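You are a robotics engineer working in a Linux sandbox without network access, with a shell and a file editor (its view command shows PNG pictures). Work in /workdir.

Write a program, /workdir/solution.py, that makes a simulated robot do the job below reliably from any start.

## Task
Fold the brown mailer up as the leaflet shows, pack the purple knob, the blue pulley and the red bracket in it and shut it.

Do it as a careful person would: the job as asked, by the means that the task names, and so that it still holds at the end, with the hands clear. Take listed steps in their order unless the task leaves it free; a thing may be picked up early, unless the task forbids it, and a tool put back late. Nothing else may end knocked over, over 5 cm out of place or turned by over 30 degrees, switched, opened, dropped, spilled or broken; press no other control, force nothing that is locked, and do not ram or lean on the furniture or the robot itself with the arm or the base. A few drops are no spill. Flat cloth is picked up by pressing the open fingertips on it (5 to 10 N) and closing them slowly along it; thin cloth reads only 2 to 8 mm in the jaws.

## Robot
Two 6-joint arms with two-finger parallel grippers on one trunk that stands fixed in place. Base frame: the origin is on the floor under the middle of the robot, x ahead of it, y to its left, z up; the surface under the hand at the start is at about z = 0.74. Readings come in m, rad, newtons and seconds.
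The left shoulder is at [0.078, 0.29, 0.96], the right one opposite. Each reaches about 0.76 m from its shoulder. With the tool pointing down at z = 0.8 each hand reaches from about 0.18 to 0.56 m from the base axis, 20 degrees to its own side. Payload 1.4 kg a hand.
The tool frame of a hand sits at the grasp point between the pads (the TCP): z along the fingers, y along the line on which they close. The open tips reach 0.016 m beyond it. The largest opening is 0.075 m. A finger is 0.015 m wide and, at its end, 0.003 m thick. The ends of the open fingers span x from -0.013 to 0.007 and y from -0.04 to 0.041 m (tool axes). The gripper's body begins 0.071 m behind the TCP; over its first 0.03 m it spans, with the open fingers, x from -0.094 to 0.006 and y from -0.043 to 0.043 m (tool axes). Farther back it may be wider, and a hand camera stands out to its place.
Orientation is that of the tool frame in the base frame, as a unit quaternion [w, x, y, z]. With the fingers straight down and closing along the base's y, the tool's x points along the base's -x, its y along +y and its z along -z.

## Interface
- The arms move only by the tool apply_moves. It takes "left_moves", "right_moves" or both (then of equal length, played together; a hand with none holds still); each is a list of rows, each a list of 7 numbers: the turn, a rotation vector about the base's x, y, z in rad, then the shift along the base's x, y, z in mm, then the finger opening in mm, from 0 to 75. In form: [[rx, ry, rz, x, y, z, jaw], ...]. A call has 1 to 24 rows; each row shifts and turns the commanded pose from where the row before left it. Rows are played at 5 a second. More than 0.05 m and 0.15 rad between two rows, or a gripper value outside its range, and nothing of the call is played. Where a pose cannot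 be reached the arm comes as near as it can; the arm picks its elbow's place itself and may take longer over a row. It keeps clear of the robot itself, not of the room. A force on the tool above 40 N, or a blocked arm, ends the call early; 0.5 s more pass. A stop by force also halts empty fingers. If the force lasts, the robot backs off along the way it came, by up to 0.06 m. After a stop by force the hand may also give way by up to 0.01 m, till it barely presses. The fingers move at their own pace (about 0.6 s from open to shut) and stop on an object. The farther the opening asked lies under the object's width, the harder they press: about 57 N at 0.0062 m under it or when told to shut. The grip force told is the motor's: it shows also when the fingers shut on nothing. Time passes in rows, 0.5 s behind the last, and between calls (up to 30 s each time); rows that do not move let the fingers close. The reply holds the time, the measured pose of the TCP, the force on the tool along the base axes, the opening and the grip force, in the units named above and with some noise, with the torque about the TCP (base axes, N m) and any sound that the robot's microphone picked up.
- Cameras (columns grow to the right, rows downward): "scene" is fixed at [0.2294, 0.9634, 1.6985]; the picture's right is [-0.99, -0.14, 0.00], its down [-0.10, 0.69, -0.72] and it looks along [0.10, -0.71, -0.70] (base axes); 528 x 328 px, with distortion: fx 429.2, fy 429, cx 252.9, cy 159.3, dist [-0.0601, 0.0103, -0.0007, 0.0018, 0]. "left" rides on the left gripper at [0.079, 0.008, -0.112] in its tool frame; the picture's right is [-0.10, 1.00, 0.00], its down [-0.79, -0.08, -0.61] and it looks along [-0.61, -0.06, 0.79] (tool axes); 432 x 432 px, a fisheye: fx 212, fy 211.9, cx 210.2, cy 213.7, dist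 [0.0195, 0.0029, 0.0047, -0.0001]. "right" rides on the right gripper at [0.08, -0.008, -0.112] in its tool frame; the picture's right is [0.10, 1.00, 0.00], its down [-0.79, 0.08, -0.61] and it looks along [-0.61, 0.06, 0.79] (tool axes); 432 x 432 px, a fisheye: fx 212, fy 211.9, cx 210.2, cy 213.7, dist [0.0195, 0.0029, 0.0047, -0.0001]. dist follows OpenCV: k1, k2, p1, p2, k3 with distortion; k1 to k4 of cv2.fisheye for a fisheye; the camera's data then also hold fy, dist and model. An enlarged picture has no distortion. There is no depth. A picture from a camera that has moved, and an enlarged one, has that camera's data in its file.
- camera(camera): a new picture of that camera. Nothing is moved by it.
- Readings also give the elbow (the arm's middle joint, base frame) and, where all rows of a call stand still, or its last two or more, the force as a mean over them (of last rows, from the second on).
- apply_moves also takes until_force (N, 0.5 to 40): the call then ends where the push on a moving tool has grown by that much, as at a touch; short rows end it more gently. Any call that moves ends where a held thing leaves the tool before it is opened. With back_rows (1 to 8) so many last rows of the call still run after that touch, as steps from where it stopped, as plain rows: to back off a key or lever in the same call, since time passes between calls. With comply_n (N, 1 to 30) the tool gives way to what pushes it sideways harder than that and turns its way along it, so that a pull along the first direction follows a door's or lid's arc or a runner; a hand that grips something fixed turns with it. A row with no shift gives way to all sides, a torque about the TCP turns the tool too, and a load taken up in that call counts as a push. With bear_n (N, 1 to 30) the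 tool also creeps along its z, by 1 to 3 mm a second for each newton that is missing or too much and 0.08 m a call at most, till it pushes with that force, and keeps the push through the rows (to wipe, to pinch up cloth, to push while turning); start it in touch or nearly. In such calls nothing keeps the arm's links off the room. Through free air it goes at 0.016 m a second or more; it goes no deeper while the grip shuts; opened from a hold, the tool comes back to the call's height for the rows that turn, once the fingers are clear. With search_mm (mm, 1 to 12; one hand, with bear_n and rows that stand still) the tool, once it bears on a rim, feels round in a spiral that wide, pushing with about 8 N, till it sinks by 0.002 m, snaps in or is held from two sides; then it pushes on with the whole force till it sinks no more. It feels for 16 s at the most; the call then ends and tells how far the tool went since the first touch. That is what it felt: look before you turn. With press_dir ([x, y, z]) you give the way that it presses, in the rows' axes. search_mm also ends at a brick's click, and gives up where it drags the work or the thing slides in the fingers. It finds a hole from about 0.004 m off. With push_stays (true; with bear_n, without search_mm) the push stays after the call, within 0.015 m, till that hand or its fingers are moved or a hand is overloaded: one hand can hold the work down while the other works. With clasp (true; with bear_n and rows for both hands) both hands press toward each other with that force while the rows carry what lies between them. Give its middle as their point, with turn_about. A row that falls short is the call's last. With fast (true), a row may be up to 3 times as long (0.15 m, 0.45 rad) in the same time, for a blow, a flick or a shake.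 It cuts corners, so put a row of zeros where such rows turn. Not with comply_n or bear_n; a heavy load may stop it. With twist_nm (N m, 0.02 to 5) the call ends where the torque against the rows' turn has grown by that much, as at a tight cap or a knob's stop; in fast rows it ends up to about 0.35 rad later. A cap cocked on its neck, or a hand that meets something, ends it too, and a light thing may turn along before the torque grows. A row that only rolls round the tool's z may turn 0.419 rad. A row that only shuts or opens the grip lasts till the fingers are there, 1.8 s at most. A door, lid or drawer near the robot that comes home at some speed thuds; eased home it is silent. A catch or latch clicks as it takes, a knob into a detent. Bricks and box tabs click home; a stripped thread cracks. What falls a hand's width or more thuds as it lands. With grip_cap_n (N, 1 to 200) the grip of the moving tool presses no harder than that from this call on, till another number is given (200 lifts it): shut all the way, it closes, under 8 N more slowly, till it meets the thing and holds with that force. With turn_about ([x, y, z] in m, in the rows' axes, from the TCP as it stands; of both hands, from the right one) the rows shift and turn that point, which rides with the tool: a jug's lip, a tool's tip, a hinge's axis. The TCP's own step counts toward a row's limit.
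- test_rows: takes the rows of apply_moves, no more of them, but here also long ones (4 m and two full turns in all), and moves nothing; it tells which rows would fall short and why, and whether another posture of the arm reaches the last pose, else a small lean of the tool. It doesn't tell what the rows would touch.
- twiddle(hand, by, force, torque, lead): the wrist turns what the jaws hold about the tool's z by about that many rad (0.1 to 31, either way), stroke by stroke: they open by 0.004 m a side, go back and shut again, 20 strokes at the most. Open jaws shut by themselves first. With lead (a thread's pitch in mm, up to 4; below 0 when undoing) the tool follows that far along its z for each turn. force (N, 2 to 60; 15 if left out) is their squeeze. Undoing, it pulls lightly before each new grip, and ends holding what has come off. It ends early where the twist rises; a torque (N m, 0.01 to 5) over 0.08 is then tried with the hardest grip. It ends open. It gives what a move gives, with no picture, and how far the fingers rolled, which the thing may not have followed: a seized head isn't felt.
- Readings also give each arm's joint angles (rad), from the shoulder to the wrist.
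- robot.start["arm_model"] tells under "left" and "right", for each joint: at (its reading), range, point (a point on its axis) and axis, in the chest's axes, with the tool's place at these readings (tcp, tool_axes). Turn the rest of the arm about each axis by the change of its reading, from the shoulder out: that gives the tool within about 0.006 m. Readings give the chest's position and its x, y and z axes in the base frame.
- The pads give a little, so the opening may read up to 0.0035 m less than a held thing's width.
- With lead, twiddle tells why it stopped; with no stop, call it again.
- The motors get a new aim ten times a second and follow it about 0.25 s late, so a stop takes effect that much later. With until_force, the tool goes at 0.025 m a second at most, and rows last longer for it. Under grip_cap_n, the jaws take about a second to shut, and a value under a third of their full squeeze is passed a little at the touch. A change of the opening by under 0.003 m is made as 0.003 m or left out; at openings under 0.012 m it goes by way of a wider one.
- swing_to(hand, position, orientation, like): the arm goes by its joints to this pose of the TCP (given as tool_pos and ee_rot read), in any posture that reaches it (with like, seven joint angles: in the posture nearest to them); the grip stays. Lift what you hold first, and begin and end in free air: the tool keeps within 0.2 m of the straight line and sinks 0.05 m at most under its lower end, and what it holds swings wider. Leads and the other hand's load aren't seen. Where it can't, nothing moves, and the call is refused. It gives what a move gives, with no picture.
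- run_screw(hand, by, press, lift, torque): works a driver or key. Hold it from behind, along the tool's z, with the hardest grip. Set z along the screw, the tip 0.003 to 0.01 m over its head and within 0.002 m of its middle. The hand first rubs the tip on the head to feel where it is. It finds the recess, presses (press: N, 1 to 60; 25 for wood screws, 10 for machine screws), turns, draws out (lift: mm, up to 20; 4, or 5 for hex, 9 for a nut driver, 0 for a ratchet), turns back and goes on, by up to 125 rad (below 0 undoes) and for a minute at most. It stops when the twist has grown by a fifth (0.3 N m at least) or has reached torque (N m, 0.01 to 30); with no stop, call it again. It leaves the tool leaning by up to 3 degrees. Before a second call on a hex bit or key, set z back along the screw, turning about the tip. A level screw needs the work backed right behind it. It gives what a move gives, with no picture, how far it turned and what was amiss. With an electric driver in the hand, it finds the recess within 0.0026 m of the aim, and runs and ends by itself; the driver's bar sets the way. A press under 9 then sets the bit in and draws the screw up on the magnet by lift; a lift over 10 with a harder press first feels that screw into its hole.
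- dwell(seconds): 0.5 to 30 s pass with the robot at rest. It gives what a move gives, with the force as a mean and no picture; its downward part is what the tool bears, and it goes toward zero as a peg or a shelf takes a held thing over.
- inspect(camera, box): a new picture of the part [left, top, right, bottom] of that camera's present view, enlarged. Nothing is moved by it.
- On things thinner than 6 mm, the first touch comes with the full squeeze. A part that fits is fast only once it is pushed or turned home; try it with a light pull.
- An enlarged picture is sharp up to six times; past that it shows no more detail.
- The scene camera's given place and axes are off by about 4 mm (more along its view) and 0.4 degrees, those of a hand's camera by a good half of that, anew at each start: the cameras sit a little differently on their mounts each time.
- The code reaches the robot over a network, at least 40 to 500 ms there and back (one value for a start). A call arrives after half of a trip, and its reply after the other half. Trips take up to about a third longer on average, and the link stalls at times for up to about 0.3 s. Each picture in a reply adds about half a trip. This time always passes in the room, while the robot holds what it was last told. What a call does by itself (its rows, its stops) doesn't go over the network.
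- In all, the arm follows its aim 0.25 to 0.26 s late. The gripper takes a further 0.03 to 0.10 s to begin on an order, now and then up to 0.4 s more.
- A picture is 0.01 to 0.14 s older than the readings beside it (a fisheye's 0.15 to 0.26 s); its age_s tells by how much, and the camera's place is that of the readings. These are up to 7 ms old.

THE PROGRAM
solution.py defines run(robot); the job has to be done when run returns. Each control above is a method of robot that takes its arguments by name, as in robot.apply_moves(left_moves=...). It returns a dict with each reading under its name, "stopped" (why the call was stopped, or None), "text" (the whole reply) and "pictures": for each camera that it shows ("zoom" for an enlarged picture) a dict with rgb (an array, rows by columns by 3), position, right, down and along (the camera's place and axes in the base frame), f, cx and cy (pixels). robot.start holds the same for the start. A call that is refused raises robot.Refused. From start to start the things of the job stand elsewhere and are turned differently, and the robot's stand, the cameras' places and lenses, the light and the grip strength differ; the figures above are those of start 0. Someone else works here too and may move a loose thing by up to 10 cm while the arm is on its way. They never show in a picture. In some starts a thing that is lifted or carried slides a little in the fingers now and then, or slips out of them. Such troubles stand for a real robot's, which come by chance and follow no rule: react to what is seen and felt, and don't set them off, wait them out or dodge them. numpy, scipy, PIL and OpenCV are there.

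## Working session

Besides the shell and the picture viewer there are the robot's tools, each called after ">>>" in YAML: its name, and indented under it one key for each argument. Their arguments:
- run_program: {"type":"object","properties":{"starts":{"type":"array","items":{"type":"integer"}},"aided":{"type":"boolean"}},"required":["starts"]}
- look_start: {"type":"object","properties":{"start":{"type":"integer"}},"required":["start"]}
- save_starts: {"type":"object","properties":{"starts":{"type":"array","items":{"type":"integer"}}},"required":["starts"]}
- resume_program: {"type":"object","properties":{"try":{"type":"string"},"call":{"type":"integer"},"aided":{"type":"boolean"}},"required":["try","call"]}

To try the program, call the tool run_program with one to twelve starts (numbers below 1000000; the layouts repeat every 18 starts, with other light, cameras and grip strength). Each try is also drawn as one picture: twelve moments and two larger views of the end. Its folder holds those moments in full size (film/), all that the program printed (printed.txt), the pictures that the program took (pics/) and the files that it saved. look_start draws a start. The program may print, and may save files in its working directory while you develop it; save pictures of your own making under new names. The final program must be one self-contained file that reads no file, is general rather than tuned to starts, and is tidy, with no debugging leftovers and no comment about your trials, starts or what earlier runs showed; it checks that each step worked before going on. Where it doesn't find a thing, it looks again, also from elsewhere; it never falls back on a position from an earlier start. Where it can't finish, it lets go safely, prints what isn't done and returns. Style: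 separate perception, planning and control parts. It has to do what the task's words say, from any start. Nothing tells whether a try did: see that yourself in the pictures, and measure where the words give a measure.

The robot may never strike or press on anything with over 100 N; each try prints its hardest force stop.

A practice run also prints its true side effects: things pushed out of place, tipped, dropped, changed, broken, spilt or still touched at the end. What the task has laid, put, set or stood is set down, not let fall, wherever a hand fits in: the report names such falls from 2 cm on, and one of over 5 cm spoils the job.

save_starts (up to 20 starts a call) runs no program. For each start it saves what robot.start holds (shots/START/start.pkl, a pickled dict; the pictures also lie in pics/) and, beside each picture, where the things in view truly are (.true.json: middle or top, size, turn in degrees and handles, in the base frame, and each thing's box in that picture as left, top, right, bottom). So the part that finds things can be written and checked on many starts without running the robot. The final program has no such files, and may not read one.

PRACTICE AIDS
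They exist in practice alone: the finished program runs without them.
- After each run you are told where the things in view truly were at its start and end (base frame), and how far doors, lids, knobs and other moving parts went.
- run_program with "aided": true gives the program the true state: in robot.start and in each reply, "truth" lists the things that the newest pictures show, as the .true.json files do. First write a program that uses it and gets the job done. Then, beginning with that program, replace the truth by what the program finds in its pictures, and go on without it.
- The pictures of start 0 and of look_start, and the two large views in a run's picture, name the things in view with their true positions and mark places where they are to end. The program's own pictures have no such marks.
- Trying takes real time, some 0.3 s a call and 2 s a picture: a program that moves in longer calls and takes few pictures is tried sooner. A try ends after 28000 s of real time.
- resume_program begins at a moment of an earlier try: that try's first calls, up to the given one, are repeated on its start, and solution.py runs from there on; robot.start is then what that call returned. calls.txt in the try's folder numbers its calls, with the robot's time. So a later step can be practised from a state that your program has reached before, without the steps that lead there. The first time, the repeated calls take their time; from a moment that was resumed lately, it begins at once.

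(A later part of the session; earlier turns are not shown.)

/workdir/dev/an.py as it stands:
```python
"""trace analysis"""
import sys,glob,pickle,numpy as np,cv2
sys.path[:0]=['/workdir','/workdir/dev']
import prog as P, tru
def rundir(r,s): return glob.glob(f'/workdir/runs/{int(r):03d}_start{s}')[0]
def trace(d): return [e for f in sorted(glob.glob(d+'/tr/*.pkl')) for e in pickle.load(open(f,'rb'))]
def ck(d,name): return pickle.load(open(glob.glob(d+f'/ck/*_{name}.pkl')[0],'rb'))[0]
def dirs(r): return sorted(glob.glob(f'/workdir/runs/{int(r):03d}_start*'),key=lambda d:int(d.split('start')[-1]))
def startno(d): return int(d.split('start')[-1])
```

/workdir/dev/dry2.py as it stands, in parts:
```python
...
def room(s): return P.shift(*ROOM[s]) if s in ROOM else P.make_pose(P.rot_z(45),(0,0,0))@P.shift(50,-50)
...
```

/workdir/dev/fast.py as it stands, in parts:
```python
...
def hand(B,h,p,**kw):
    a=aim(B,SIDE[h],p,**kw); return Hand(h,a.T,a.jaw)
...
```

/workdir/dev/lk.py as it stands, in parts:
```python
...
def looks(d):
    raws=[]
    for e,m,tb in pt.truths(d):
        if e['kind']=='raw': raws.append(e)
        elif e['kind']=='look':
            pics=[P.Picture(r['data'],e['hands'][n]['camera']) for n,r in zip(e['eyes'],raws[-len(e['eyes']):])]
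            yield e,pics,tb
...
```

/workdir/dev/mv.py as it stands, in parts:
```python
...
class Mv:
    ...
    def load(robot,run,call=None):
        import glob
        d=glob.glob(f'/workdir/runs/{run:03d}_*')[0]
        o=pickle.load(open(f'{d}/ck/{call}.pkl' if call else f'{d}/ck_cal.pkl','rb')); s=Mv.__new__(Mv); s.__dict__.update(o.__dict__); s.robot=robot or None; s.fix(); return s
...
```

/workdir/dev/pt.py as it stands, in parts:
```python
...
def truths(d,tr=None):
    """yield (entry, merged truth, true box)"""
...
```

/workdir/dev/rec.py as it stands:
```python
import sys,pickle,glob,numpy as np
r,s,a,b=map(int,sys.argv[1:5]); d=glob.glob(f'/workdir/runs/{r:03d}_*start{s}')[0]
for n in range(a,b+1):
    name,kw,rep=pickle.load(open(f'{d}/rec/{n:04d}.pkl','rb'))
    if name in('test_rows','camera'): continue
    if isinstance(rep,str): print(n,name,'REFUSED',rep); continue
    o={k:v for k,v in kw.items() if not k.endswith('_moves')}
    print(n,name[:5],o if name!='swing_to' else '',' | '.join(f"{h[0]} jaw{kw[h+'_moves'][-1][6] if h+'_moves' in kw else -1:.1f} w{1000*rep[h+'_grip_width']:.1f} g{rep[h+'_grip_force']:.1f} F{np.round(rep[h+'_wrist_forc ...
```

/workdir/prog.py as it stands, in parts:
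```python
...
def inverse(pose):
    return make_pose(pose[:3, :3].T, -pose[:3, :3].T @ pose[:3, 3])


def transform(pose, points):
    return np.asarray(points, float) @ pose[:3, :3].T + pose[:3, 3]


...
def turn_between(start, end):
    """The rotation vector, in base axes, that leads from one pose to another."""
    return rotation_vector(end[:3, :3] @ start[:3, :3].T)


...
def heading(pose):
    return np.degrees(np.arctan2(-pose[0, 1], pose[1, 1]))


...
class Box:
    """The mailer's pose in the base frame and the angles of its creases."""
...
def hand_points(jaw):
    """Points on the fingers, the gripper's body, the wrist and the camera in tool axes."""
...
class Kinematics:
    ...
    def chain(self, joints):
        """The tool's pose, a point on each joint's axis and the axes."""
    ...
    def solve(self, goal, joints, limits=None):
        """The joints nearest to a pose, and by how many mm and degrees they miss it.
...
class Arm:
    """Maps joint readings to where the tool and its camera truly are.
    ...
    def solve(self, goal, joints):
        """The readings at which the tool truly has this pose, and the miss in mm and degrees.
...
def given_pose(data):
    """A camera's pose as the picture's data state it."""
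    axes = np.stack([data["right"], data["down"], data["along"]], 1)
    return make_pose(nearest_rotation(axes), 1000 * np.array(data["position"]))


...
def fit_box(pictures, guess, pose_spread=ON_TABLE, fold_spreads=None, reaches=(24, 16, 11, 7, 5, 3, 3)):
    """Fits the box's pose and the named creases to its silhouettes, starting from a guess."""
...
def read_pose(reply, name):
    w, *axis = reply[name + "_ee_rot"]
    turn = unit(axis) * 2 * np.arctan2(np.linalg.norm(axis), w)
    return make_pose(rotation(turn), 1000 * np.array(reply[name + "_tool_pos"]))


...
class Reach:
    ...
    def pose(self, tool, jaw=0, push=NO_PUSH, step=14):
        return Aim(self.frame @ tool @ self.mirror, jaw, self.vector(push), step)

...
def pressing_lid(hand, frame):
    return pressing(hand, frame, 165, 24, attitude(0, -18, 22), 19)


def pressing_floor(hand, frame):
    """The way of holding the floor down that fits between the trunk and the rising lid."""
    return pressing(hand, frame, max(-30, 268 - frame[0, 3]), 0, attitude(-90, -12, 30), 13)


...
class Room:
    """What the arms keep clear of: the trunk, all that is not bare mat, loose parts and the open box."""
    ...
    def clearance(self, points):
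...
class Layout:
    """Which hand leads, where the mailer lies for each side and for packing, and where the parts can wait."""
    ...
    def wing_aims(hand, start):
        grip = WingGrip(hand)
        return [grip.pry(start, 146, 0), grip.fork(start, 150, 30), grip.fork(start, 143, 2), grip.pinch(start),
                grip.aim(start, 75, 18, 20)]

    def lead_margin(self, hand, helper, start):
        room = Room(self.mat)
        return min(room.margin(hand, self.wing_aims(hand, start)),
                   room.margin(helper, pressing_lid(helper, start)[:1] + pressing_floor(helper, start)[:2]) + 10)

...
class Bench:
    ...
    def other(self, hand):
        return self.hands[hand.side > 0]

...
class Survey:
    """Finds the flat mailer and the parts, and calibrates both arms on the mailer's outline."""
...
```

View /workdir/view/a.png

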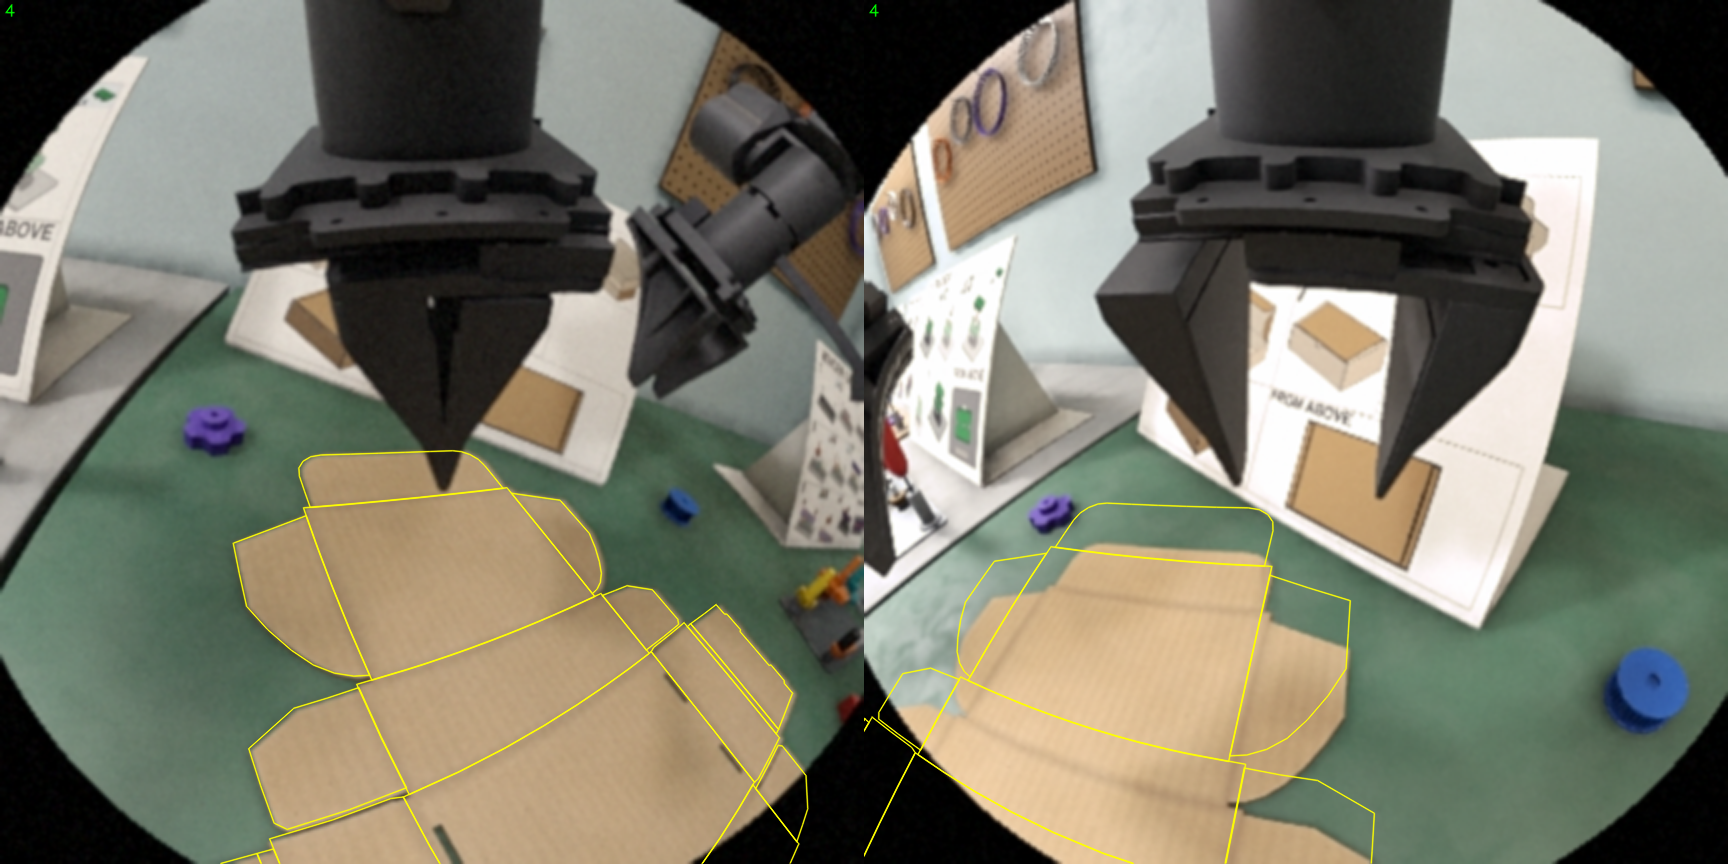

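```bash
cd /workdir && cat > /tmp/l4.py <<'E'
import sys,pickle,glob; sys.path.insert(0,'/workdir/dev')
import an,tru,pt,lk,numpy as np,cv2; P=an.P
d=an.rundir(66,4)
job,_=pickle.load(open(sorted(glob.glob(d+'/ck/*'))[-1],'rb'))
for h in job.bench.hands: print(h.name,h.arm.errors, np.degrees(h.kinematics.limits).T)
for e,m,tb in pt.truths(d):
    if e['kind'] in('move','look') and e['call']>20:
        h=e['hands']['right']; print(e['call'],e['tag'],np.degrees(h['joints']),h['force'],h['tool'][:3,3])
for e,pics,tb in lk.looks(d):
    bel=P.Box(*e['box'])
    for p in pics:
        s=P.fit_box([p],bel,P.UNCALIBRATED,reaches=P.Survey.FIRST_REACHES); 
        cam=bel.pose@P.inverse(s.box.pose)@p.pose
        print(e['call'],s.hits,round(s.agreement,2),cam[:3,3]-p.pose[:3,3],np.degrees(P.turn_between(p.pose,cam)))
E
python3 /tmp/l4.py; python3 dev/rec.py 66 4 66 72
```

```text
left [-0.  -0.1  0.6 -0.1 -1.9 -2.2  6.3 -8.8 -1.   0.1 -0.9  0.8  0.3 -0.3 -1.2  0.1  0.1  0.1] [[-148.  -88.   26.  -88.    2. -118.]
 [ 173.  118.  175.   88.  178.  118.]]
right [ -0.   -0.    0.   -4.3  -2.1   1.8  -8.8 -12.7   0.8   0.1  -0.7  -0.1   1.5   0.1   3.5   0.    0.1  -0.1] [[-148.  -88.   26.  -88.    2. -118.]
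 [ 173.  118.  175.   88.  178.  118.]]
22 calibrate:1436 [ 24.5  16.6 112.2  30.2  96.4  21.9] [2.8, 2.1, 0.3] [ 401.7 -147.9  872.8]
26 calibrate:1436 [ -4.   25.2 113.8  50.2  47.   72.2] [1.4, -0.1, 1.2] [ 372.9 -188.3  896.4]
30 make_room:2176 [ 14.9  -1.1 123.   42.8  97.   12.1] [4.3, 1.3, 1.3] [ 334.4 -241.6  906.1]
32 pick:1937 [ 15.   -1.1 123.1  42.8  97.   12.1] [2.1, 0.8, 0.8] [ 333.9 -241.4  905.8]
35 grip:1953 [ 15.   -1.1 123.2  42.7  97.   12.1] [1.8, -0.1, 0.1] [ 333.8 -241.3  905.4]
37 put_aside:1981 [ 15.   -1.1 123.2  42.7  97.   12.1] [1.7, 0.5, 0.1] [ 333.7 -241.3  905.4]
39 set_down:1961 [ 15.   -1.2 123.2  42.7  97.   12. ] [0.4, 1.5, 0.6] [ 333.6 -241.3  905.4]
41 set_down:1965 [ 15.1  -1.2 123.3  42.7  97.   12. ] [3.3, 0.8, 0.5] [ 333.5 -241.2  905.3]
44 pick:1937 [ 9.5 38.8 90.6 27.2 96.5  6.8] [-2.0, 0.0, 1.3] [ 528.8 -240.3  824.7]
47 grip:1953 [ 9.5 46.3 95.2 15.  96.6  6.6] [-2.8, -1.2, -0.6] [ 526.2 -240.9  756.2]
49 put_aside:1981 [ 8.8 49.7 78.1 28.5 96.3  6. ] [-5.1, -0.3, 0.1] [ 568.6 -239.8  795.6]
51 set_down:1961 [ 8.9 54.  80.  23.  96.3  5.9] [-1.3, -0.1, 5.4] [ 565.9 -239.9  755.4]
53 set_down:1965 [ 8.7 44.8 71.4 39.8 96.1  5.9] [-3.4, -0.2, -1.1] [ 570.5 -239.7  861.1]
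56 pick:1937 [  1.6  14.9 126.3  43.7  92.1 -15.1] [1.1, -0.4, 1.5] [ 293.3 -316.2  824.2]
59 grip:1953 [  1.8  26.4 130.7  28.   92.1 -11.9] [-0.3, 0.0, -0.8] [ 292.  -313.1  756.6]
61 put_aside:1981 [  8.4  11.2 139.7  33.6  92.  -93.4] [3.4, 1.5, -0.6] [ 297.9 -320.8  796.3]
63 set_down:1961 [  8.5  19.7 142.2  23.4  91.9 -93.7] [-2.1, -0.7, 5.2] [ 294.2 -320.8  756.6]
65 set_down:1965 [  8.6   1.1 131.7  51.4  92.1 -93.6] [-3.1, -0.2, -1.6] [ 300.9 -319.9  863.4]
68 pry_wing:1525 [23.3 65.  31.5 68.1 85.   2.9] [4.2, 0.7, 0.3] [543.2 -76.1 863.4]
70 pry_wing:1527 [23.3 65.  31.5 68.1 85.   2.9] [4.2, 0.7, 0.3] [543.2 -76.1 863.4]
72 withdraw:1390 [22.1 57.2 31.3 75.6 84.5  2. ] [-0.5, -0.9, -1.5] [527.9 -94.1 930.6]
74 recover:2214 [ 11.   -6.2 117.7  54.5  44.6 -65.1] [-2.5, 1.6, -2.7] [ 315.6 -164.9  979. ]
77 recover:2214 [ 10.6  -6.1 116.9  55.1  44.5 -65.9] [-1.1, 0.7, -2.2] [ 318.4 -166.7  982.3]
79 pry_wing:1525 [23.1 65.3 31.2 69.3 84.9  3. ] [7.3, 3.3, 0.9] [539.7 -78.8 861.7]
81 pry_wing:1527 [23.1 65.3 31.2 69.3 84.9  3. ] [7.3, 3.3, 0.9] [539.7 -78.8 861.7]
83 withdraw:1390 [22.1 57.7 29.7 76.7 84.9  2.3] [-3.6, -0.2, -3.0] [527.5 -94.8 932.7]
85 recover:2214 [ 10.8  -6.9 118.2  54.2  44.9 -64.8] [-3.3, 1.1, -3.0] [ 314.7 -166.6  979.5]
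88 recover:2214 [ 10.9  -6.9 117.7  54.6  44.9 -65.1] [-0.2, 0.6, -2.5] [ 315.5 -166.4  981.6]
70 126 0.98 [ 0.9  0.9 -0.2] [0.1 0.  0.3]
70 89 1.0 [ 6.1 -0.9  9.6] [ 2.  -3.7 -0.2]
77 156 1.0 [-1.2  0.8  0.2] [-0.1 -0.2  0.1]
77 149 1.0 [-2.2 -1.6 -1.4] [ 0.4 -0.  -0.3]
81 126 0.98 [-0.6 -0.1 -0.5] [ 0.1 -0.3 -0.3]
81 84 1.0 [ 7.5 -0.2 18.7] [ 2.6 -4.9 -0.5]
88 155 0.99 [-1.3  0.8  0.1] [-0.  -0.3  0.1]
88 158 0.98 [-2.7 -2.1 -1.5] [ 0.4 -0.  -0.3]
68 apply {} l jaw0.0 w0.0 g40.3 F[ 3 -1  0] | r jaw46.0 w45.6 g0.0 F[4 1 0]  
72 apply {} l jaw30.0 w30.0 g0.1 F[ 0  0 -1] | r jaw57.6 w57.8 g0.1 F[ 0 -1 -2]  
```

```bash
cd /workdir && cat > /tmp/l4.py <<'E'
import sys,pickle,glob; sys.path.insert(0,'/workdir/dev')
import an,tru,pt,lk,numpy as np,cv2; P=an.P
for st in (4,13,14,15,8):
  d=an.rundir(66,st)
  job,_=pickle.load(open(sorted(glob.glob(d+'/ck/*'))[-1],'rb'))
  H={h.name:h for h in job.bench.hands}
  last=None; out=[]
  for f in sorted(glob.glob(d+'/rec/*.pkl')):
    name,kw,r=pickle.load(open(f,'rb'))
    if name=='camera':
        if kw['camera']=='scene' or last is None: continue
        n=kw['camera']; g=P.given_pose(r['pictures'][n]); c=P.read_pose(last,n)@H[n].arm.given_mount
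        dd=np.linalg.norm((g-c)[:3,3]); a=np.degrees(np.linalg.norm(P.turn_between(c,g)))
        out.append(dd)
        if dd>1.5: print(st,f[-8:-4],n,(g-c)[:3,3],round(a,1),r['pictures'][n].get('age_s'))
    elif name!='test_rows' and not isinstance(r,str): last=r
  print(st,len(out),np.median(out))
d=an.rundir(66,4)
for c in (67,68,78,79):
    name,kw,r=pickle.load(open(d+f'/rec/{c:04d}.pkl','rb')); print(c,name,r['text'][:600])
    if name=='apply_moves': print(np.array(kw['right_moves']))
E
python3 /tmp/l4.py
```

```text
4 26 0.5077430894875963
13 0045 right [-1.7  0.1 -2.6] 1.0 0.18
13 73 0.6235959246974748
14 60 0.46752519036050844
15 0028 right [-1.6  0.5 -0.3] 0.2 0.204
15 29 0.48548501304501074
8 37 0.4913156231344206
67 test_rows every row is in reach
68 apply_moves t: 76.2
left_tool_pos: [0.4304, 0.1118, 0.8652]
left_ee_rot: [0.159, -0.014, 0.97, -0.184]
left_wrist_force: [3.0, -0.9, -0.4]
left_moment: [0.04, 0.03, 0.02]
left_grip_width: 0.0
left_grip_force: 40.3
left_joint angles: [0.335, 0.403, 0.0, 1.861, 0.442, 1.337, 0.415]
left_elbow: [0.1771, 0.259, 1.2029]
right_tool_pos: [0.5405, -0.0748, 0.8606]
right_ee_rot: [0.12, -0.181, 0.973, 0.072]
right_wrist_force: [4.2, 0.7, 0.3]
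right_moment: [-0.03, 0.06, 0.02]
right_grip_width: 0.0456
right_grip_force: 0.0
right_joint angles: [0.407, 1.131, 0.0, 0.557, 1.185, 1.484, 0.051]
right_elbow: [0.2981, -0.1
[[ 0.   0.  -0.1 16.  19.5 -3.6 45.5]
 [ 0.  -0.  -0.1 17.7 17.2  0.4 45.6]
 [ 0.  -0.  -0.1 17.6 17.3  0.4 45.6]
 [ 0.  -0.  -0.1 17.6 17.3  0.3 45.6]
 [ 0.  -0.  -0.1 17.6 17.4  0.3 45.7]
 [ 0.  -0.  -0.1 17.6 17.4  0.2 45.7]
 [ 0.  -0.  -0.1 17.5 17.5  0.2 45.8]
 [ 0.  -0.  -0.1 17.5 17.5  0.2 45.8]
 [ 0.  -0.  -0.1 17.5 17.5  0.1 45.8]
 [ 0.  -0.  -0.1 17.6 17.3  0.1 45.9]
 [ 0.  -0.  -0.1 17.5 17.3  0.1 45.9]
 [ 0.  -0.  -0.1 18.2 15.5 -0.  45.9]
 [ 0.  -0.  -0.1 17.3 17.5  0.  46. ]
 [ 0.  -0.  -0.1 17.1 17.4 -0.7 46. ]
 [ 0.  -0.   0.   0.4 -0.3  0.7 46. ]]
78 test_rows every row is in reach
79 apply_moves t: 86.7
left_tool_pos: [0.4324, 0.112, 0.867]
left_ee_rot: [0.159, -0.015, 0.97, -0.185]
left_wrist_force: [-1.4, 0.2, -0.2]
left_moment: [0.01, -0.07, -0.04]
left_grip_width: 0.0
left_grip_force: 40.0
left_joint angles: [0.333, 0.405, 0.0, 1.852, 0.447, 1.337, 0.415]
left_elbow: [0.1772, 0.259, 1.2028]
right_tool_pos: [0.5369, -0.0775, 0.8592]
right_ee_rot: [0.11, -0.179, 0.975, 0.071]
right_wrist_force: [7.3, 3.3, 0.9]
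right_moment: [-0.06, 0.13, 0.03]
right_grip_width: 0.0467
right_grip_force: 0.1
right_joint angles: [0.403, 1.133, 0.0, 0.557, 1.203, 1.48, 0.052]
right_elbow: [0.298, -0.198
[[ -0.    0.   -0.1  29.4  10.7 -11.   56.5]
 [ -0.    0.   -0.1  20.2   7.7 -11.1  55.5]
 [ -0.    0.   -0.1  20.    7.7 -11.   54.4]
 [ -0.    0.   -0.1  19.9   7.7 -10.9  53.4]
 [ -0.    0.   -0.1  19.8   7.7 -10.7  52.3]
 [ -0.    0.1  -0.1  15.1   6.  -11.8  51.3]
 [ -0.    0.   -0.1  19.6   7.6 -10.4  50.2]
 [ -0.    0.   -0.1  19.5   7.6 -10.3  49.2]
 [ -0.    0.   -0.1  19.4   7.6 -10.2  48.1]
 [ -0.    0.   -0.1  19.2   7.6 -10.1  47.1]
 [ -0.    0.   -0.1  18.8   7.5 -10.7  46. ]
 [  0.   -0.    0.    0.4  -0.3   0.7  46. ]]
```

```bash
cd /workdir && ls runs | awk -F_ '$1>=60' | tr '\n' ' '; cat > /tmp/l5.py <<'E'
import sys,pickle,glob; sys.path.insert(0,'/workdir/dev')
import an,tru,pt,lk,numpy as np,cv2; P=an.P
from multiprocessing import Pool
def one(d):
    out=[]
    try:
      for e,pics,tb in lk.looks(d):
        bel=P.Box(*e['box'])
        for n,p in zip(e['eyes'],pics):
            j=np.degrees(e['hands'][n]['joints'])
            if j[2]<62 and e['call']<130 and 'pry' in e['tag']:
                s=P.fit_box([p],bel,P.UNCALIBRATED,reaches=P.Survey.FIRST_REACHES); cam=bel.pose@P.inverse(s.box.pose)@p.pose
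                out.append(f"{d[-12:]} {e['call']} {n} {j} {s.hits} {cam[:3,3]-p.pose[:3,3]} {np.degrees(P.turn_between(p.pose,cam))}")
    except Exception as x: out.append(repr(x))
    return out
for o in Pool(2).map(one,sorted(glob.glob('/workdir/runs/06[3-6]*'))):
    for l in o: print(l)
E
python3 /tmp/l5.py; python3 - <<'E'
import pickle
s=pickle.load(open('/workdir/shots/4/start.pkl','rb')); print(s['arm_model']['right']['range'])
E
```

```text
060_start13 061_start0 061_start1 061_start10 061_start12 061_start14 061_start15 061_start16 061_start17 061_start2 061_start3 061_start6 061_start9 062_start0 062_start1 062_start12 062_start13 062_start17 062_start6 063_start0 063_start10 063_start12 063_start13 063_start17 063_start9 064_start0 064_start10 064_start12 064_start13 064_start17 064_start9 065_start0 065_start1 065_start10 065_start12 065_start13 065_start17 065_start2 065_start5 065_start6 065_start9 066_start0 066_start11 066_start13 066_start14 066_start15 066_start16 066_start27 066_start3 066_start4 066_start5 066_start7 066_start8 /063_start10 97 right [39.5 63.3 32.4 64.8 93.5 34.5] 95 [-0.5 -0.9 -1.8] [ 0.2 -0.3 -0.1]
/063_start12 60 right [30.7 50.9 60.7 41.7 79.9 36.8] 102 [0.3 0.6 0.3] [-0.1 -0.1 -0.1]
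/063_start12 76 right [28.3 51.  59.8 42.2 78.5 35. ] 103 [ 1.6 -1.1  0.1] [ 0.3  0.2 -0.1]
/063_start13 70 left [19.9 57.3 43.5 55.4 86.4 11.6] 93 [-3.9  5.9 -0.5] [-0.1 -0.4 -0.1]
/063_start17 46 left [25.4 70.6 18.8 71.  91.5 29.4] 94 [-3.8  3.2 -1.4] [ 0.2 -0.4  0.3]
s/063_start9 58 left [19.1 57.2 44.1 58.6 78.5 -1.1] 94 [-2.4  2.7 -1.5] [-0.3 -0.4  0.1]
/064_start10 97 right [39.7 63.9 31.1 65.9 93.9 34.8] 95 [-1.  -1.1 -2. ] [ 0.2 -0.4 -0.1]
/064_start10 120 right [39.7 62.7 33.7 64.3 93.8 34.9] 93 [-0.4 -0.7  0.1] [0.1 0.  0.1]
/064_start12 60 right [30.6 51.2 60.  41.8 79.3 36.9] 103 [ 0.8 -0.4 -1.3] [ 0.1 -0.1  0.1]
/064_start17 46 left [25.6 72.5 14.7 73.  91.7 29.3] 94 [-3.8  6.1 -1.6] [ 0.3 -0.4  0.2]
s/064_start9 58 left [19.1 57.2 44.  58.6 78.3 -1.2] 95 [-2.3  3.6 -2.2] [-0.3 -0.3  0.1]
s/064_start9 71 left [19.5 58.2 42.5 59.2 78.3 -0.7] 96 [-0.5  2.  -2.1] [-0.3 -0.2  0. ]
/065_start10 97 right [39.7 62.9 32.8 64.7 94.  34.9] 94 [-0.7 -0.9 -1.4] [ 0.2 -0.3 -0.2]
/065_start12 60 right [29.1 51.  59.5 41.8 79.  35.5] 101 [ 0.3 -0.2 -0.6] [ 0.1 -0.2 -0. ]
/065_start13 80 right [13.5 54.6 49.6 61.8 87.2 24. ] 92 [-2.  -1.9 -1.8] [ 0.1 -0.4  0.1]
/065_start17 46 left [25.6 63.6 31.8 62.3 91.4 29.4] 93 [-3.2  2.9 -0.6] [ 0.2 -0.4  0.4]
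s/065_start9 58 left [19.  57.3 44.1 58.2 78.2 -1. ] 95 [-2.6  3.2 -1.5] [-0.3 -0.5  0.1]
/066_start13 102 right [13.6 55.2 48.  62.8 87.2 23.9] 91 [-2.7 -2.1 -3. ] [ 0.1 -0.5  0.4]
/066_start14 70 right [27.  49.1 59.8 55.7 92.5 31.4] 95 [-2.7 -1.9 -2.2] [ 0.3 -0.6 -0.2]
/066_start15 78 right [49.1 65.4 34.  40.8 93.7 31.1] 87 [ 0.2 -2.1 -1.3] [ 0.1 -0.4  0. ]
/066_start27 58 left [19.1 56.5 45.1 57.9 78.7 -1.1] 94 [-3.   2.9 -1.1] [-0.2 -0.4  0.3]
s/066_start4 70 right [23.3 65.  31.5 68.1 85.   2.9] 89 [ 6.1 -0.9  9.6] [ 2.  -3.7 -0.2]
s/066_start4 81 right [23.1 65.3 31.2 69.3 84.9  3. ] 84 [ 7.5 -0.2 18.7] [ 2.6 -4.9 -0.5]
s/066_start7 70 left [28.2 63.2 32.3 63.  82.1  4.6] 96 [-1.4  5.1 -4.1] [-0.2  0.  -0.3]
[[-2.58309, 3.01942], [-1.53589, 2.05949], [0.0, 0.0], [0.03491, 3.05433], [-1.53589, 1.53589], [0.03491, 3.10669], [-2.05949, 2.05949]]
```

```bash
cd /workdir && cat dev/dryall.py; cat dev/dry2.py | head -80
```

```text
import sys; sys.path.insert(0,'/workdir/dev')
from dry2 import *
import dry2
from multiprocessing import Pool
def one(s):
    j=dryjob(s); b=j.bench; err=''
    for name,step in j.steps()[1:int(os.environ.get('N',99))]:
        try: step()
        except P.Setback as e: err=f'{name}: {e}'; break
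    return s,err,{(tag,k):v for (tag,g),(v,k) in b.worst.items()},b.driver.rows/5
if __name__=='__main__':
    S=list(map(int,sys.argv[1:])) or [0,1,2,3,6,9,10,12,14,16,17]; W={}
    for s,err,w,t in Pool(2).map(one,S):
        if err: print(s,err)
        for (tag,k),v in w.items():
            if v<float(os.environ.get('T',0)): W.setdefault((tag,k[2:] if k[1]=='.' else k),[]).append(f'{s}{k[0] if k[1]=="." else ""}:{v:.0f}')
    for (tag,k),v in sorted(W.items(),key=lambda t:int(t[0][0].split(':')[1])): print(tag,k,*v[:6],len(v) if len(v)>6 else '')
    print('t',t)
"""kinematic dry run of prog.py's steps with clearances"""
import sys,os,pickle,importlib,numpy as np,cv2
sys.path[:0]=['/workdir','/workdir/dev']
import prog as P, fast, tru
from geo import app,inv
ROOM={0:(0,0),1:(0,-100),2:(50,-150),3:(100,-50),4:(0,-50),5:(50,-150),6:(50,0),7:(0,-100),8:(0,-50),9:(50,0),10:(0,50),11:(0,-100),12:(0,-50),13:(100,-50),14:(50,0),16:(0,0),17:(50,-100)}
def room(s): return P.shift(*ROOM[s]) if s in ROOM else P.make_pose(P.rot_z(45),(0,0,0))@P.shift(50,-50)
SAMP={k:fast._samples(v.outline) for k,v in P.PANELS.items()}
LAB=np.concatenate([[k]*len(v) for k,v in SAMP.items()])
def cloud(box): return np.concatenate([app(box.panel(k),v) for k,v in SAMP.items()])
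def allowed(tag,h):
    f=tag.split(':')[0]; a=['floor']; own=lambda *k:[h.own(x) for x in k]
    if h.hold: a+={'wing':own('wing'),'front wall':['front'],'side wall':own('inner','outer','top'),'lid':['lid']+own('wing')}.get(h.hold.thing,[])
    if f in('pry_wing','pinch_raised_wing'): a+=own('wing')+['lid']
    if f in('fork_front','fold_front','take_front_wall'): a+=['front']+own('wing')
    if f in('lift_flap','seat_tabs','roll','lock','take_side_wall','fold_first','slide_by_wall'): a+=own('inner','outer','top')
    if f in('hold_lid','bend_wing','nudge_back','bend_flaps'): a+=own('wing')+['lid']
    if f in('bend_tuck','shut'): a+=['lid','tuck']
    return a
class Robot:
    def __init__(s,start): s.start=pickle.load(open(f'/workdir/shots/{start}/start.pkl','rb'))
class DryDriver(P.Driver):
    def move(s,aims,wait=0,grip=200):
        s.paths=paths=s._paths(aims,wait); s.orders={}
        for h,path in paths.items():
            s.orders[h]=o=h.orders(path); h.aim,h.order=path[-1],o[-1]; h.joints=h.order.joints; h.width=max(h.aim.jaw,40 if h.hold and h.hold.thing in s.partnames else 8.4)
        s.rows+=len(path)+5; s.clicks+=1
    rows=0; partnames=[p.name for p in P.PARTS]
    def dwell(s,t): s.rows+=5*t
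    def restate(s,h): pass
class DryBench(P.Bench):
    def __init__(s,start,quiet=False,stride=2):
        super().__init__(Robot(start)); s.driver=DryDriver(s.driver.robot); s.hands=s.driver.hands; s.start=start; s.quiet=quiet; s.stride=stride
        t=tru.start_truth(start); s.box=P.Box(tru.flat_box(P,t['brown mailer'])); s.pics=0; s.low=[]; s.worst={}; s.tag=''; s.frames=[]; s.lines=[]
        for p in P.PARTS: q=t[p.name]; s.parts[p.name]=P.on_table(1000*q['centre'][0],1000*q['centre'][1],q['yaw']+135)
    def look(s,hands,spread=P.ON_TABLE): s.pics+=len(hands); return []
    def confirm_hold(s,hand,thing,widths): hand.hold=P.Hold(thing,0,None); hand.width=40 if thing in s.parts else hand.width
    def move(s,aims,wait=0,pose=None,grip=200,**folds):
        f=sys._getframe(1)
        while f.f_code.co_name in('move','bend','release','look_out'): f=f.f_back
        tag=f'{f.f_code.co_name}:{f.f_lineno}'; before=s.box; super().move(aims,wait,pose,grip,**folds); after=s.box
        if s.stride is None: return
        paths,orders=s.driver.paths,s.driver.orders; n=len(next(iter(paths.values()))); m={}; R=inv(room(s.start))
        for i in sorted(set(range(0,n-wait,s.stride))|{n-1}):
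            w=min(1,(i+1)/(n-wait)); box=P.Box(P.blend(before.pose,after.pose,w),{k:before[k]+w*(after[k]-before[k]) for k in after.folds})
            Q=cloud(box); HS=[]; rep={}
            for h in s.hands:
                q,jaw=(orders[h][i].joints,paths[h][i].jaw) if h in paths else (h.order.joints,h.aim.jaw); T=h.arm.tool(q); jaw=max(jaw,40) if h.hold and h.hold.thing in s.parts else jaw; H=fast.Hand(h.name,T,jaw); H.pts=pts=H.points(); HS.append(H); c=h.name[0]
                if h not in paths and pose is None and not folds: continue
                rep[c+'.joint']=H.margin()
                if h in paths: rep[c+'.lean']=6-np.degrees(np.linalg.norm(P.turn_between(T,paths[h][i].pose)))-(0 if rep[c+'.joint']<4 else -9)
                for k,d in H.parts(Q).items():
                    if k in('f+','f-'): d=np.where(np.isin(LAB,allowed(tag,h)),99,d)
                    j=d.argmin(); rep[f'{c}.{k}/{LAB[j]}']=d[j]-1.4+(10 if k in('f+','f-') else 0)
                Z=app(inv(T),pts)[:,2]; rep[c+'.tbl']=pts[Z<-25,2].min()-740
                rep[c+'.plat']=np.hypot(np.maximum(pts[:,0]-160,0),np.maximum(pts[:,2]-850,0)).min()-25
                r=app(R,pts); rep[c+'.driver']=fast.sd_cyl(r,(490,440,740),(490,440,875),18).min(); rep[c+'.gear']=fast.sd_box(r,(335,450),(-480,-278),(740,823)).min()
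                for nm,M in s.parts.items():
                    if not(h.hold and h.hold.thing==nm) and tag.split(':')[0] not in('grip','set_down','put_aside'): rep[c+'.'+nm[0]+'part']=np.maximum(np.linalg.norm(pts[:,:2]-M[:2,3],axis=1)-26,pts[:,2]-760).min()
                s.low.append((tag,h.name,box.pose,pts[pts[:,2]<740+140]))
            for k,d in HS[0].parts(HS[1].pts).items(): rep['hh.'+k]=d.min()-4
            s.low.append((tag,'card',box.pose,Q[Q[:,2]<740+30]))
            r=app(R,Q); rep['card.gear']=fast.sd_box(r,(335,450),(-480,-278),(740,823)).min(); rep['card.plat']=np.hypot(np.maximum(Q[:,0]-160,0),np.maximum(787-Q[:,2],0)).min()
            for k,v in rep.items():
                if v<m.get(k,(1e9,))[0]: m[k]=(v,i)
            if tag in os.environ.get('V','').split(',') and i==n-1: s.render(tag,box,HS)
        best={}
        for k,(v,i) in sorted(m.items(),key=lambda t:t[1][0]):
            g=k[:2]+k.split('/')[-1] if '/' in k else k[:2] if k[:2]=='hh' else k
            if v<(12 if k[:2]=='hh' else 3.5 if 'joint' in k else 3 if 'lean' in k else 7) and g not in best:
                best[g]=f'{k}:{v:.0f}@{i}'; kk=(tag,g)
                if v<s.worst.get(kk,(1e9,))[0]: s.worst[kk]=(v,k)
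        if best:
            s.lines.append(f'{tag} n{n} '+' '.join(best.values()))
            if not s.quiet: print(s.lines[-1])
    def render(s,tag,box,HS,views=((180,5),(270,5),(180,89)),size=400):
        ims=[]; I=inv(P.laid_flat(box.pose))
        for az,el in views:
            V=np.array([[0,1,0],[0,0,-1],[-1,0,0]])@P.rot_y(el)@P.rot_z(-az); im=np.full((size,size,3),255,np.uint8); sc=size/640
            pr=lambda X:(app(I,X)-[0,0,130 if el<45 else 0])@V.T*sc+[size/2,size/2,0]
```

```bash
cd /workdir && ls runs/066_start4 runs/066_start4/film runs/066_start4/pics | head -70; cat runs/066_start4/calls.txt | sed -n 64,90p | cut -c1-200
```

```text
runs/066_start4:
calls.txt
ck
film
film.png
pics
printed.txt
rec
solution.py
tr

runs/066_start4/film:
00_0s.png
01_0s.png
02_15s.png
03_22s.png
04_36s.png
05_41s.png
06_55s.png
07_62s.png
08_76s.png
09_82s.png
10_93s.png
11_94s.png

runs/066_start4/pics:
000_left.json
000_left.png
000_right.json
000_right.png
000_scene.json
000_scene.png
001_scene.json
001_scene.png
002_left.json
002_left.png
007_left.json
007_left.png
008_right.json
008_right.png
012_left.json
012_left.png
013_right.json
013_right.png
016_left.json
016_left.png
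017_right.json
017_right.png
021_left.json
021_left.png
022_right.json
022_right.png
025_left.json
025_left.png
026_right.json
026_right.png
030_left.json
030_left.png
031_right.json
031_right.png
037_left.json
037_left.png
048_left.json
048_left.png
051_right.json
051_right.png
062_right.json
062_right.png
065_right.json
065_right.png
64 69.0 s test_rows
65 72.2 s apply_moves
66 72.2 s camera
67 72.5 s test_rows
68 76.2 s apply_moves
69 76.3 s camera
70 76.3 s camera
71 77.4 s test_rows
72 79.4 s apply_moves
73 79.4 s test_rows
74 82.4 s apply_moves
75 83.2 s swing_to
76 83.2 s camera
77 83.3 s camera
78 83.6 s test_rows
79 86.7 s apply_moves
80 86.7 s camera
81 86.8 s camera
82 87.9 s test_rows
83 90.0 s apply_moves
84 90.0 s test_rows
85 93.0 s apply_moves
86 93.8 s swing_to
87 93.8 s camera
88 93.9 s camera
```

```bash
cd /workdir && python3 - <<'E'
import cv2,numpy as np
a=cv2.imread('runs/066_start4/film/08_76s.png'); b=cv2.imread('runs/066_start4/film/07_62s.png')
print(a.shape)
cv2.imwrite('view/a.png',cv2.resize(np.hstack([a,b]),None,fx=1.5,fy=1.5,interpolation=cv2.INTER_CUBIC))
E
```

```text
(400, 640, 3)
```

View /workdir/view/a.png

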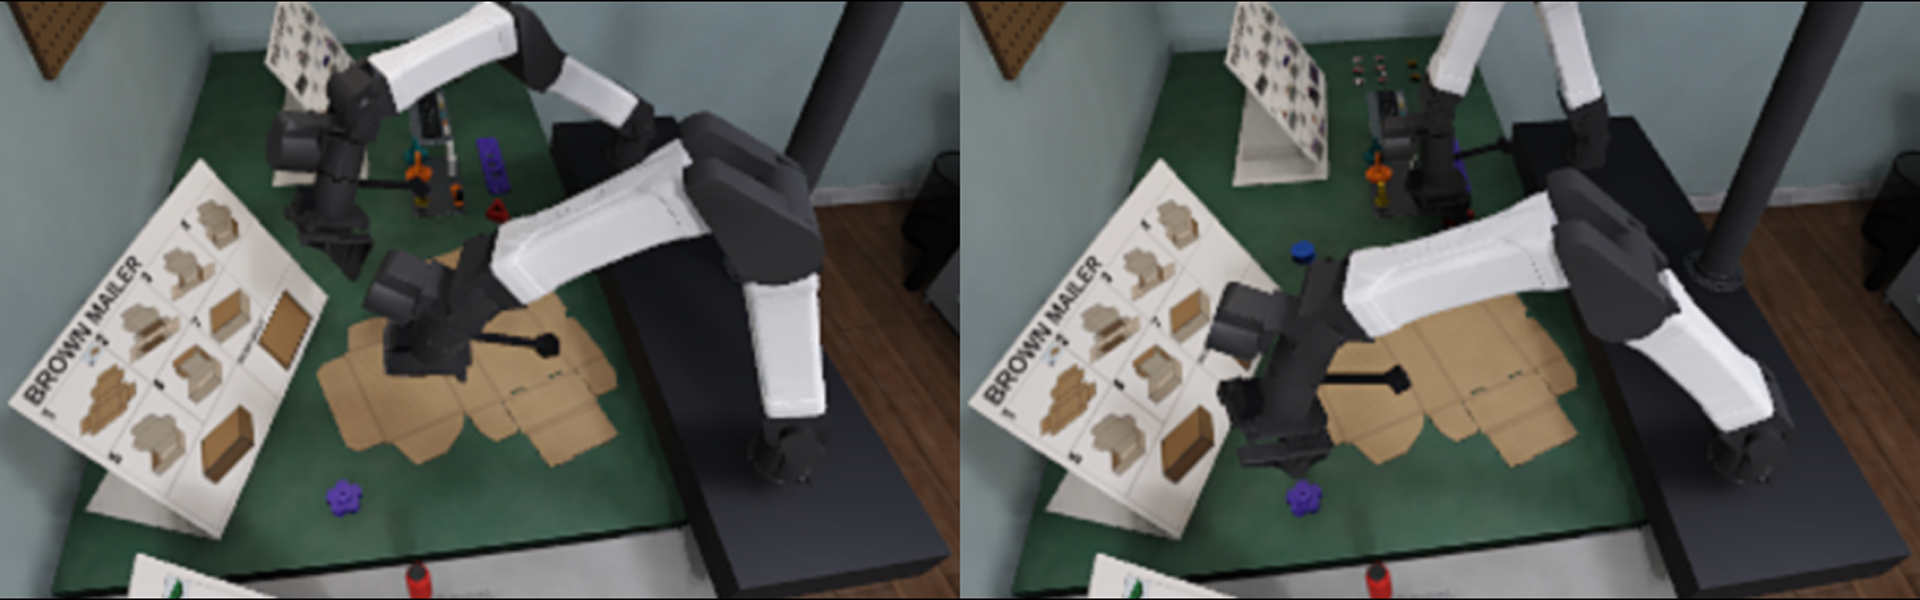

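```bash
cd /workdir && sed -n 80,130p dev/dry2.py; ls runs/*/ck/*survey* | awk -F/ '{print $2}' | sed 's/.*start//' | sort -n | uniq | tr '\n' ' '
```

```text
            pr=lambda X:(app(I,X)-[0,0,130 if el<45 else 0])@V.T*sc+[size/2,size/2,0]
            Qs=[pr(L) for L in P.OUTLINE.polygons(box)]
            for Q in Qs: cv2.fillPoly(im,[np.int32(Q[:,:2])],(170,205,230))
            for Q in Qs: cv2.polylines(im,[np.int32(Q[:,:2])],True,(30,60,110),1)
            for H in HS:
                for p in pr(H.pts): cv2.circle(im,(int(p[0]),int(p[1])),0,(0,0,200) if H.h=='left' else (200,0,0),1)
            cv2.putText(im,tag,(4,16),0,0.5,(0,0,0),1); ims.append(im)
        s.frames.append(np.hstack(ims)); cv2.imwrite('/workdir/view/a.png',np.vstack(s.frames))
def ready(b):
    x,y=b.box.pose[:2,3]; c=P.on_table(max(330,x+30),np.clip(y,-60,100)); st=b.stride; b.stride=None
    b.move({h:[P.Reach(h,c).pose(P.make_pose(P.TOOL_DOWN,(0,170,210)),75,step=40)] for h in b.hands}); b.stride=st

def dryjob(s,quiet=True,stride=3):
    """the job on a surveyed bench"""
    real=pickle.load(open('/workdir/dev/benches.pkl','rb'))[s]; b=DryBench(s,quiet,stride); b.mat=real.mat; ready(b)
    j=P.Job.__new__(P.Job); j.bench=b; j.done=1
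    P.Porter.sight=lambda self,part,hand,within:self.bench.parts[part.name]
    grip0=P.Porter.grip
    return j
0 1 2 3 4 5 6 7 8 9 10 11 12 13 14 15 16 17 27 
```

```bash
cd /workdir && cat > dev/lead.py <<'E'
"""margins of both hands as leader, per layout, from recorded surveys"""
import sys,pickle,glob; sys.path.insert(0,'/workdir/dev')
import an,numpy as np; P=an.P
np.set_printoptions(precision=0,suppress=True,linewidth=200)
def parts(room,hand,aims):
    joints=np.radians([20,20,90,40,90,0]); low,high=hand.kinematics.limits.T; o=[]
    for aim in aims:
        joints,miss,lean=hand.arm.solve(aim.pose,joints); sp=np.degrees(np.minimum(joints-low,high-joints)-P.Arm.LIMIT_MARGIN); ax=hand.kinematics.chain(joints)[1]
        m={f'j{sp.argmin()}':3*(sp.min()-lean)-20*miss,'hand':room.clearance(P.transform(aim.pose,P.hand_points(aim.jaw))).min(),'arm':room.clearance(np.linspace(ax[2],ax[3],6)).min()-35}
        k=min(m,key=m.get); o.append(f'{k}:{m[k]:.0f}/e{np.degrees(joints[2]):.0f}')
    return ' '.join(o)
def bench(s):
    f=sorted(glob.glob(f'/workdir/runs/*_start{s}/ck/*survey*'))[-1]; return pickle.load(open(f,'rb'))[0].bench
if __name__=='__main__':
  for s in map(int,sys.argv[1:] or range(18)):
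    b=bench(s); room=P.Room(b.mat); st=b.box.pose; L=P.Layout(b.hands,b.mat,st)
    print(s,st[:2,3],round(P.heading(st)),L.leader.name)
    for h in b.hands:
        o=b.other(h); print('   ',h.name[0],f'{L.lead_margin(h,o,st):.0f}',parts(room,h,L.wing_aims(h,st)),'|',parts(room,o,P.pressing_lid(o,st)[:1]+P.pressing_floor(o,st)[:2]))
E
python3 dev/lead.py
```

```text
0 [276.  55.] -21 left
    l 20 hand:45/e81 hand:65/e99 hand:55/e99 hand:69/e102 hand:55/e103 | hand:92/e109 hand:12/e124 hand:10/e125
    r -15 hand:57/e118 hand:-6/e148 hand:-15/e147 hand:15/e144 hand:-15/e167 | hand:110/e101 hand:12/e147 hand:10/e148
1 [355. -35.] -13 right
    l -1 j2:-1/e33 hand:25/e69 hand:25/e69 hand:35/e70 hand:25/e99 | hand:85/e91 hand:69/e132 hand:66/e133
    r 34 hand:75/e94 hand:51/e110 hand:34/e110 hand:45/e110 hand:59/e142 | hand:75/e60 hand:69/e122 hand:66/e123
2 [332. -48.] -18 right
    l -10 j2:-10/e33 hand:45/e69 hand:29/e69 hand:31/e70 hand:10/e91 | hand:121/e97 hand:47/e135 hand:45/e136
    r 47 hand:131/e102 hand:47/e118 hand:47/e118 hand:50/e118 hand:59/e148 | hand:77/e59 hand:47/e123 hand:45/e124
3 [387.  56.] -17 right
    l -12 j2:-12/e33 j2:43/e47 hand:29/e49 hand:40/e54 hand:10/e71 | j2:102/e67 hand:55/e108 hand:55/e109
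    r 35 hand:123/e76 hand:49/e108 hand:35/e107 hand:50/e105 hand:75/e136 | hand:85/e63 hand:55/e130 hand:55/e131
4 [324. -18.] 20 right
    l -15 hand:55/e107 hand:-14/e131 hand:-15/e130 hand:15/e129 hand:25/e157 | hand:67/e75 hand:39/e134 hand:37/e135
    r 5 hand:15/e45 hand:17/e76 hand:15/e77 hand:5/e79 j4:62/e89 | hand:119/e100 hand:39/e129 hand:37/e130
5 [278. -98.] 7 right
    l 6 hand:85/e91 hand:6/e121 hand:15/e120 hand:24/e118 hand:25/e146 | hand:116/e107 hand:12/e152 hand:10/e153
    r 20 hand:147/e96 hand:62/e88 hand:53/e89 hand:50/e93 j4:58/e116 | hand:110/e87 hand:12/e113 hand:10/e114
6 [305.  74.] 0 right
    l 14 hand:95/e94 hand:15/e94 hand:15/e95 hand:24/e97 hand:14/e127 | hand:117/e86 hand:19/e122 hand:17/e123
    r 27 hand:75/e84 hand:59/e107 hand:45/e107 hand:50/e106 hand:81/e138 | hand:141/e101 hand:19/e147 hand:17/e148
7 [302. -11.] -26 left
    l 15 hand:29/e51 hand:15/e88 hand:25/e88 hand:35/e89 hand:35/e89 | hand:95/e108 hand:18/e133 hand:16/e134
    r -9 hand:81/e118 hand:6/e141 hand:15/e140 hand:35/e139 hand:-9/e165 | hand:85/e81 hand:18/e137 hand:16/e138
8 [267. -47.] 13 right
    l 13 hand:94/e116 hand:25/e140 hand:33/e139 hand:45/e138 j2:13/e164 | hand:105/e108 hand:11/e146 hand:9/e147
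    r 15 hand:45/e96 hand:53/e105 hand:49/e105 hand:42/e108 hand:15/e124 | hand:94/e111 hand:11/e130 hand:9/e131
9 [331.  45.] -23 left
    l 35 hand:35/e59 hand:35/e81 hand:35/e82 hand:45/e85 j4:51/e81 | hand:145/e83 hand:47/e111 hand:45/e112
    r -15 hand:47/e95 hand:-14/e128 hand:-15/e127 hand:15/e124 hand:33/e150 | hand:125/e88 hand:47/e145 hand:45/e146
10 [268. 178.] 4 right
    l -55 hand:25/e110 hand:-38/e93 hand:-55/e95 hand:-25/e99 hand:-30/e121 | j2:53/e51 hand:11/e90 hand:9/e91
    r 19 j2:50/e50 hand:75/e93 hand:75/e92 hand:75/e89 hand:98/e123 | hand:103/e117 hand:11/e159 hand:9/e161
11 [255. -35.] -8 left
    l 19 hand:89/e90 hand:55/e109 hand:45/e109 hand:44/e109 hand:25/e137 | hand:86/e116 hand:11/e145 hand:9/e146
    r 19 hand:95/e116 hand:31/e124 hand:27/e125 hand:35/e126 hand:24/e154 | hand:93/e96 hand:11/e127 hand:9/e128
12 [350. -14.] 37 left
    l -45 hand:25/e119 hand:-38/e151 hand:-45/e150 hand:-25/e147 hand:-3/e167 | j2:87/e62 hand:69/e131 hand:67/e132
    r -138 j2:-42/e33 j2:-6/e33 j2:-4/e33 j2:11/e37 j2:-138/e33 | hand:115/e105 hand:69/e122 hand:67/e123
13 [373.  -6.] -7 right
    l 25 hand:55/e58 hand:55/e71 hand:45/e71 hand:45/e73 hand:25/e110 | j2:92/e64 hand:45/e119 hand:40/e120
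    r 27 hand:79/e62 hand:37/e83 hand:27/e82 hand:35/e83 hand:73/e121 | hand:99/e72 hand:45/e128 hand:40/e129
14 [325. 103.] -8 right
    l 2 hand:75/e81 hand:15/e71 hand:23/e73 hand:24/e78 hand:2/e103 | j2:95/e65 hand:39/e105 hand:37/e106
    r 47 hand:85/e69 hand:62/e104 hand:54/e103 hand:55/e101 hand:97/e133 | hand:103/e95 hand:39/e149 hand:37/e150
15 [247. 263.] 18 right
    l -101 hand:-23/e121 hand:-85/e95 hand:-101/e97 hand:-75/e102 hand:-28/e122 | j2:-52/e33 hand:10/e55 hand:8/e56
    r -61 j2:-61/e33 hand:-1/e75 hand:-17/e73 hand:5/e68 hand:81/e96 | hand:42/e121 hand:10/e160 hand:8/e162
16 [287.  99.] -21 left
    l 15 hand:67/e80 hand:55/e89 hand:35/e90 hand:37/e94 hand:15/e93 | hand:97/e97 hand:13/e113 hand:11/e114
    r -0 hand:90/e107 hand:25/e141 hand:34/e140 hand:45/e137 hand:-0/e159 | hand:113/e102 hand:13/e153 hand:11/e154
17 [381. -98.] 2 left
    l 33 j2:33/e44 hand:35/e81 hand:35/e80 hand:45/e79 hand:65/e118 | hand:75/e75 hand:85/e135 hand:85/e136
    r 14 hand:45/e62 hand:35/e54 hand:35/e55 hand:47/e61 hand:14/e101 | j2:42/e47 hand:85/e105 hand:85/e105
```

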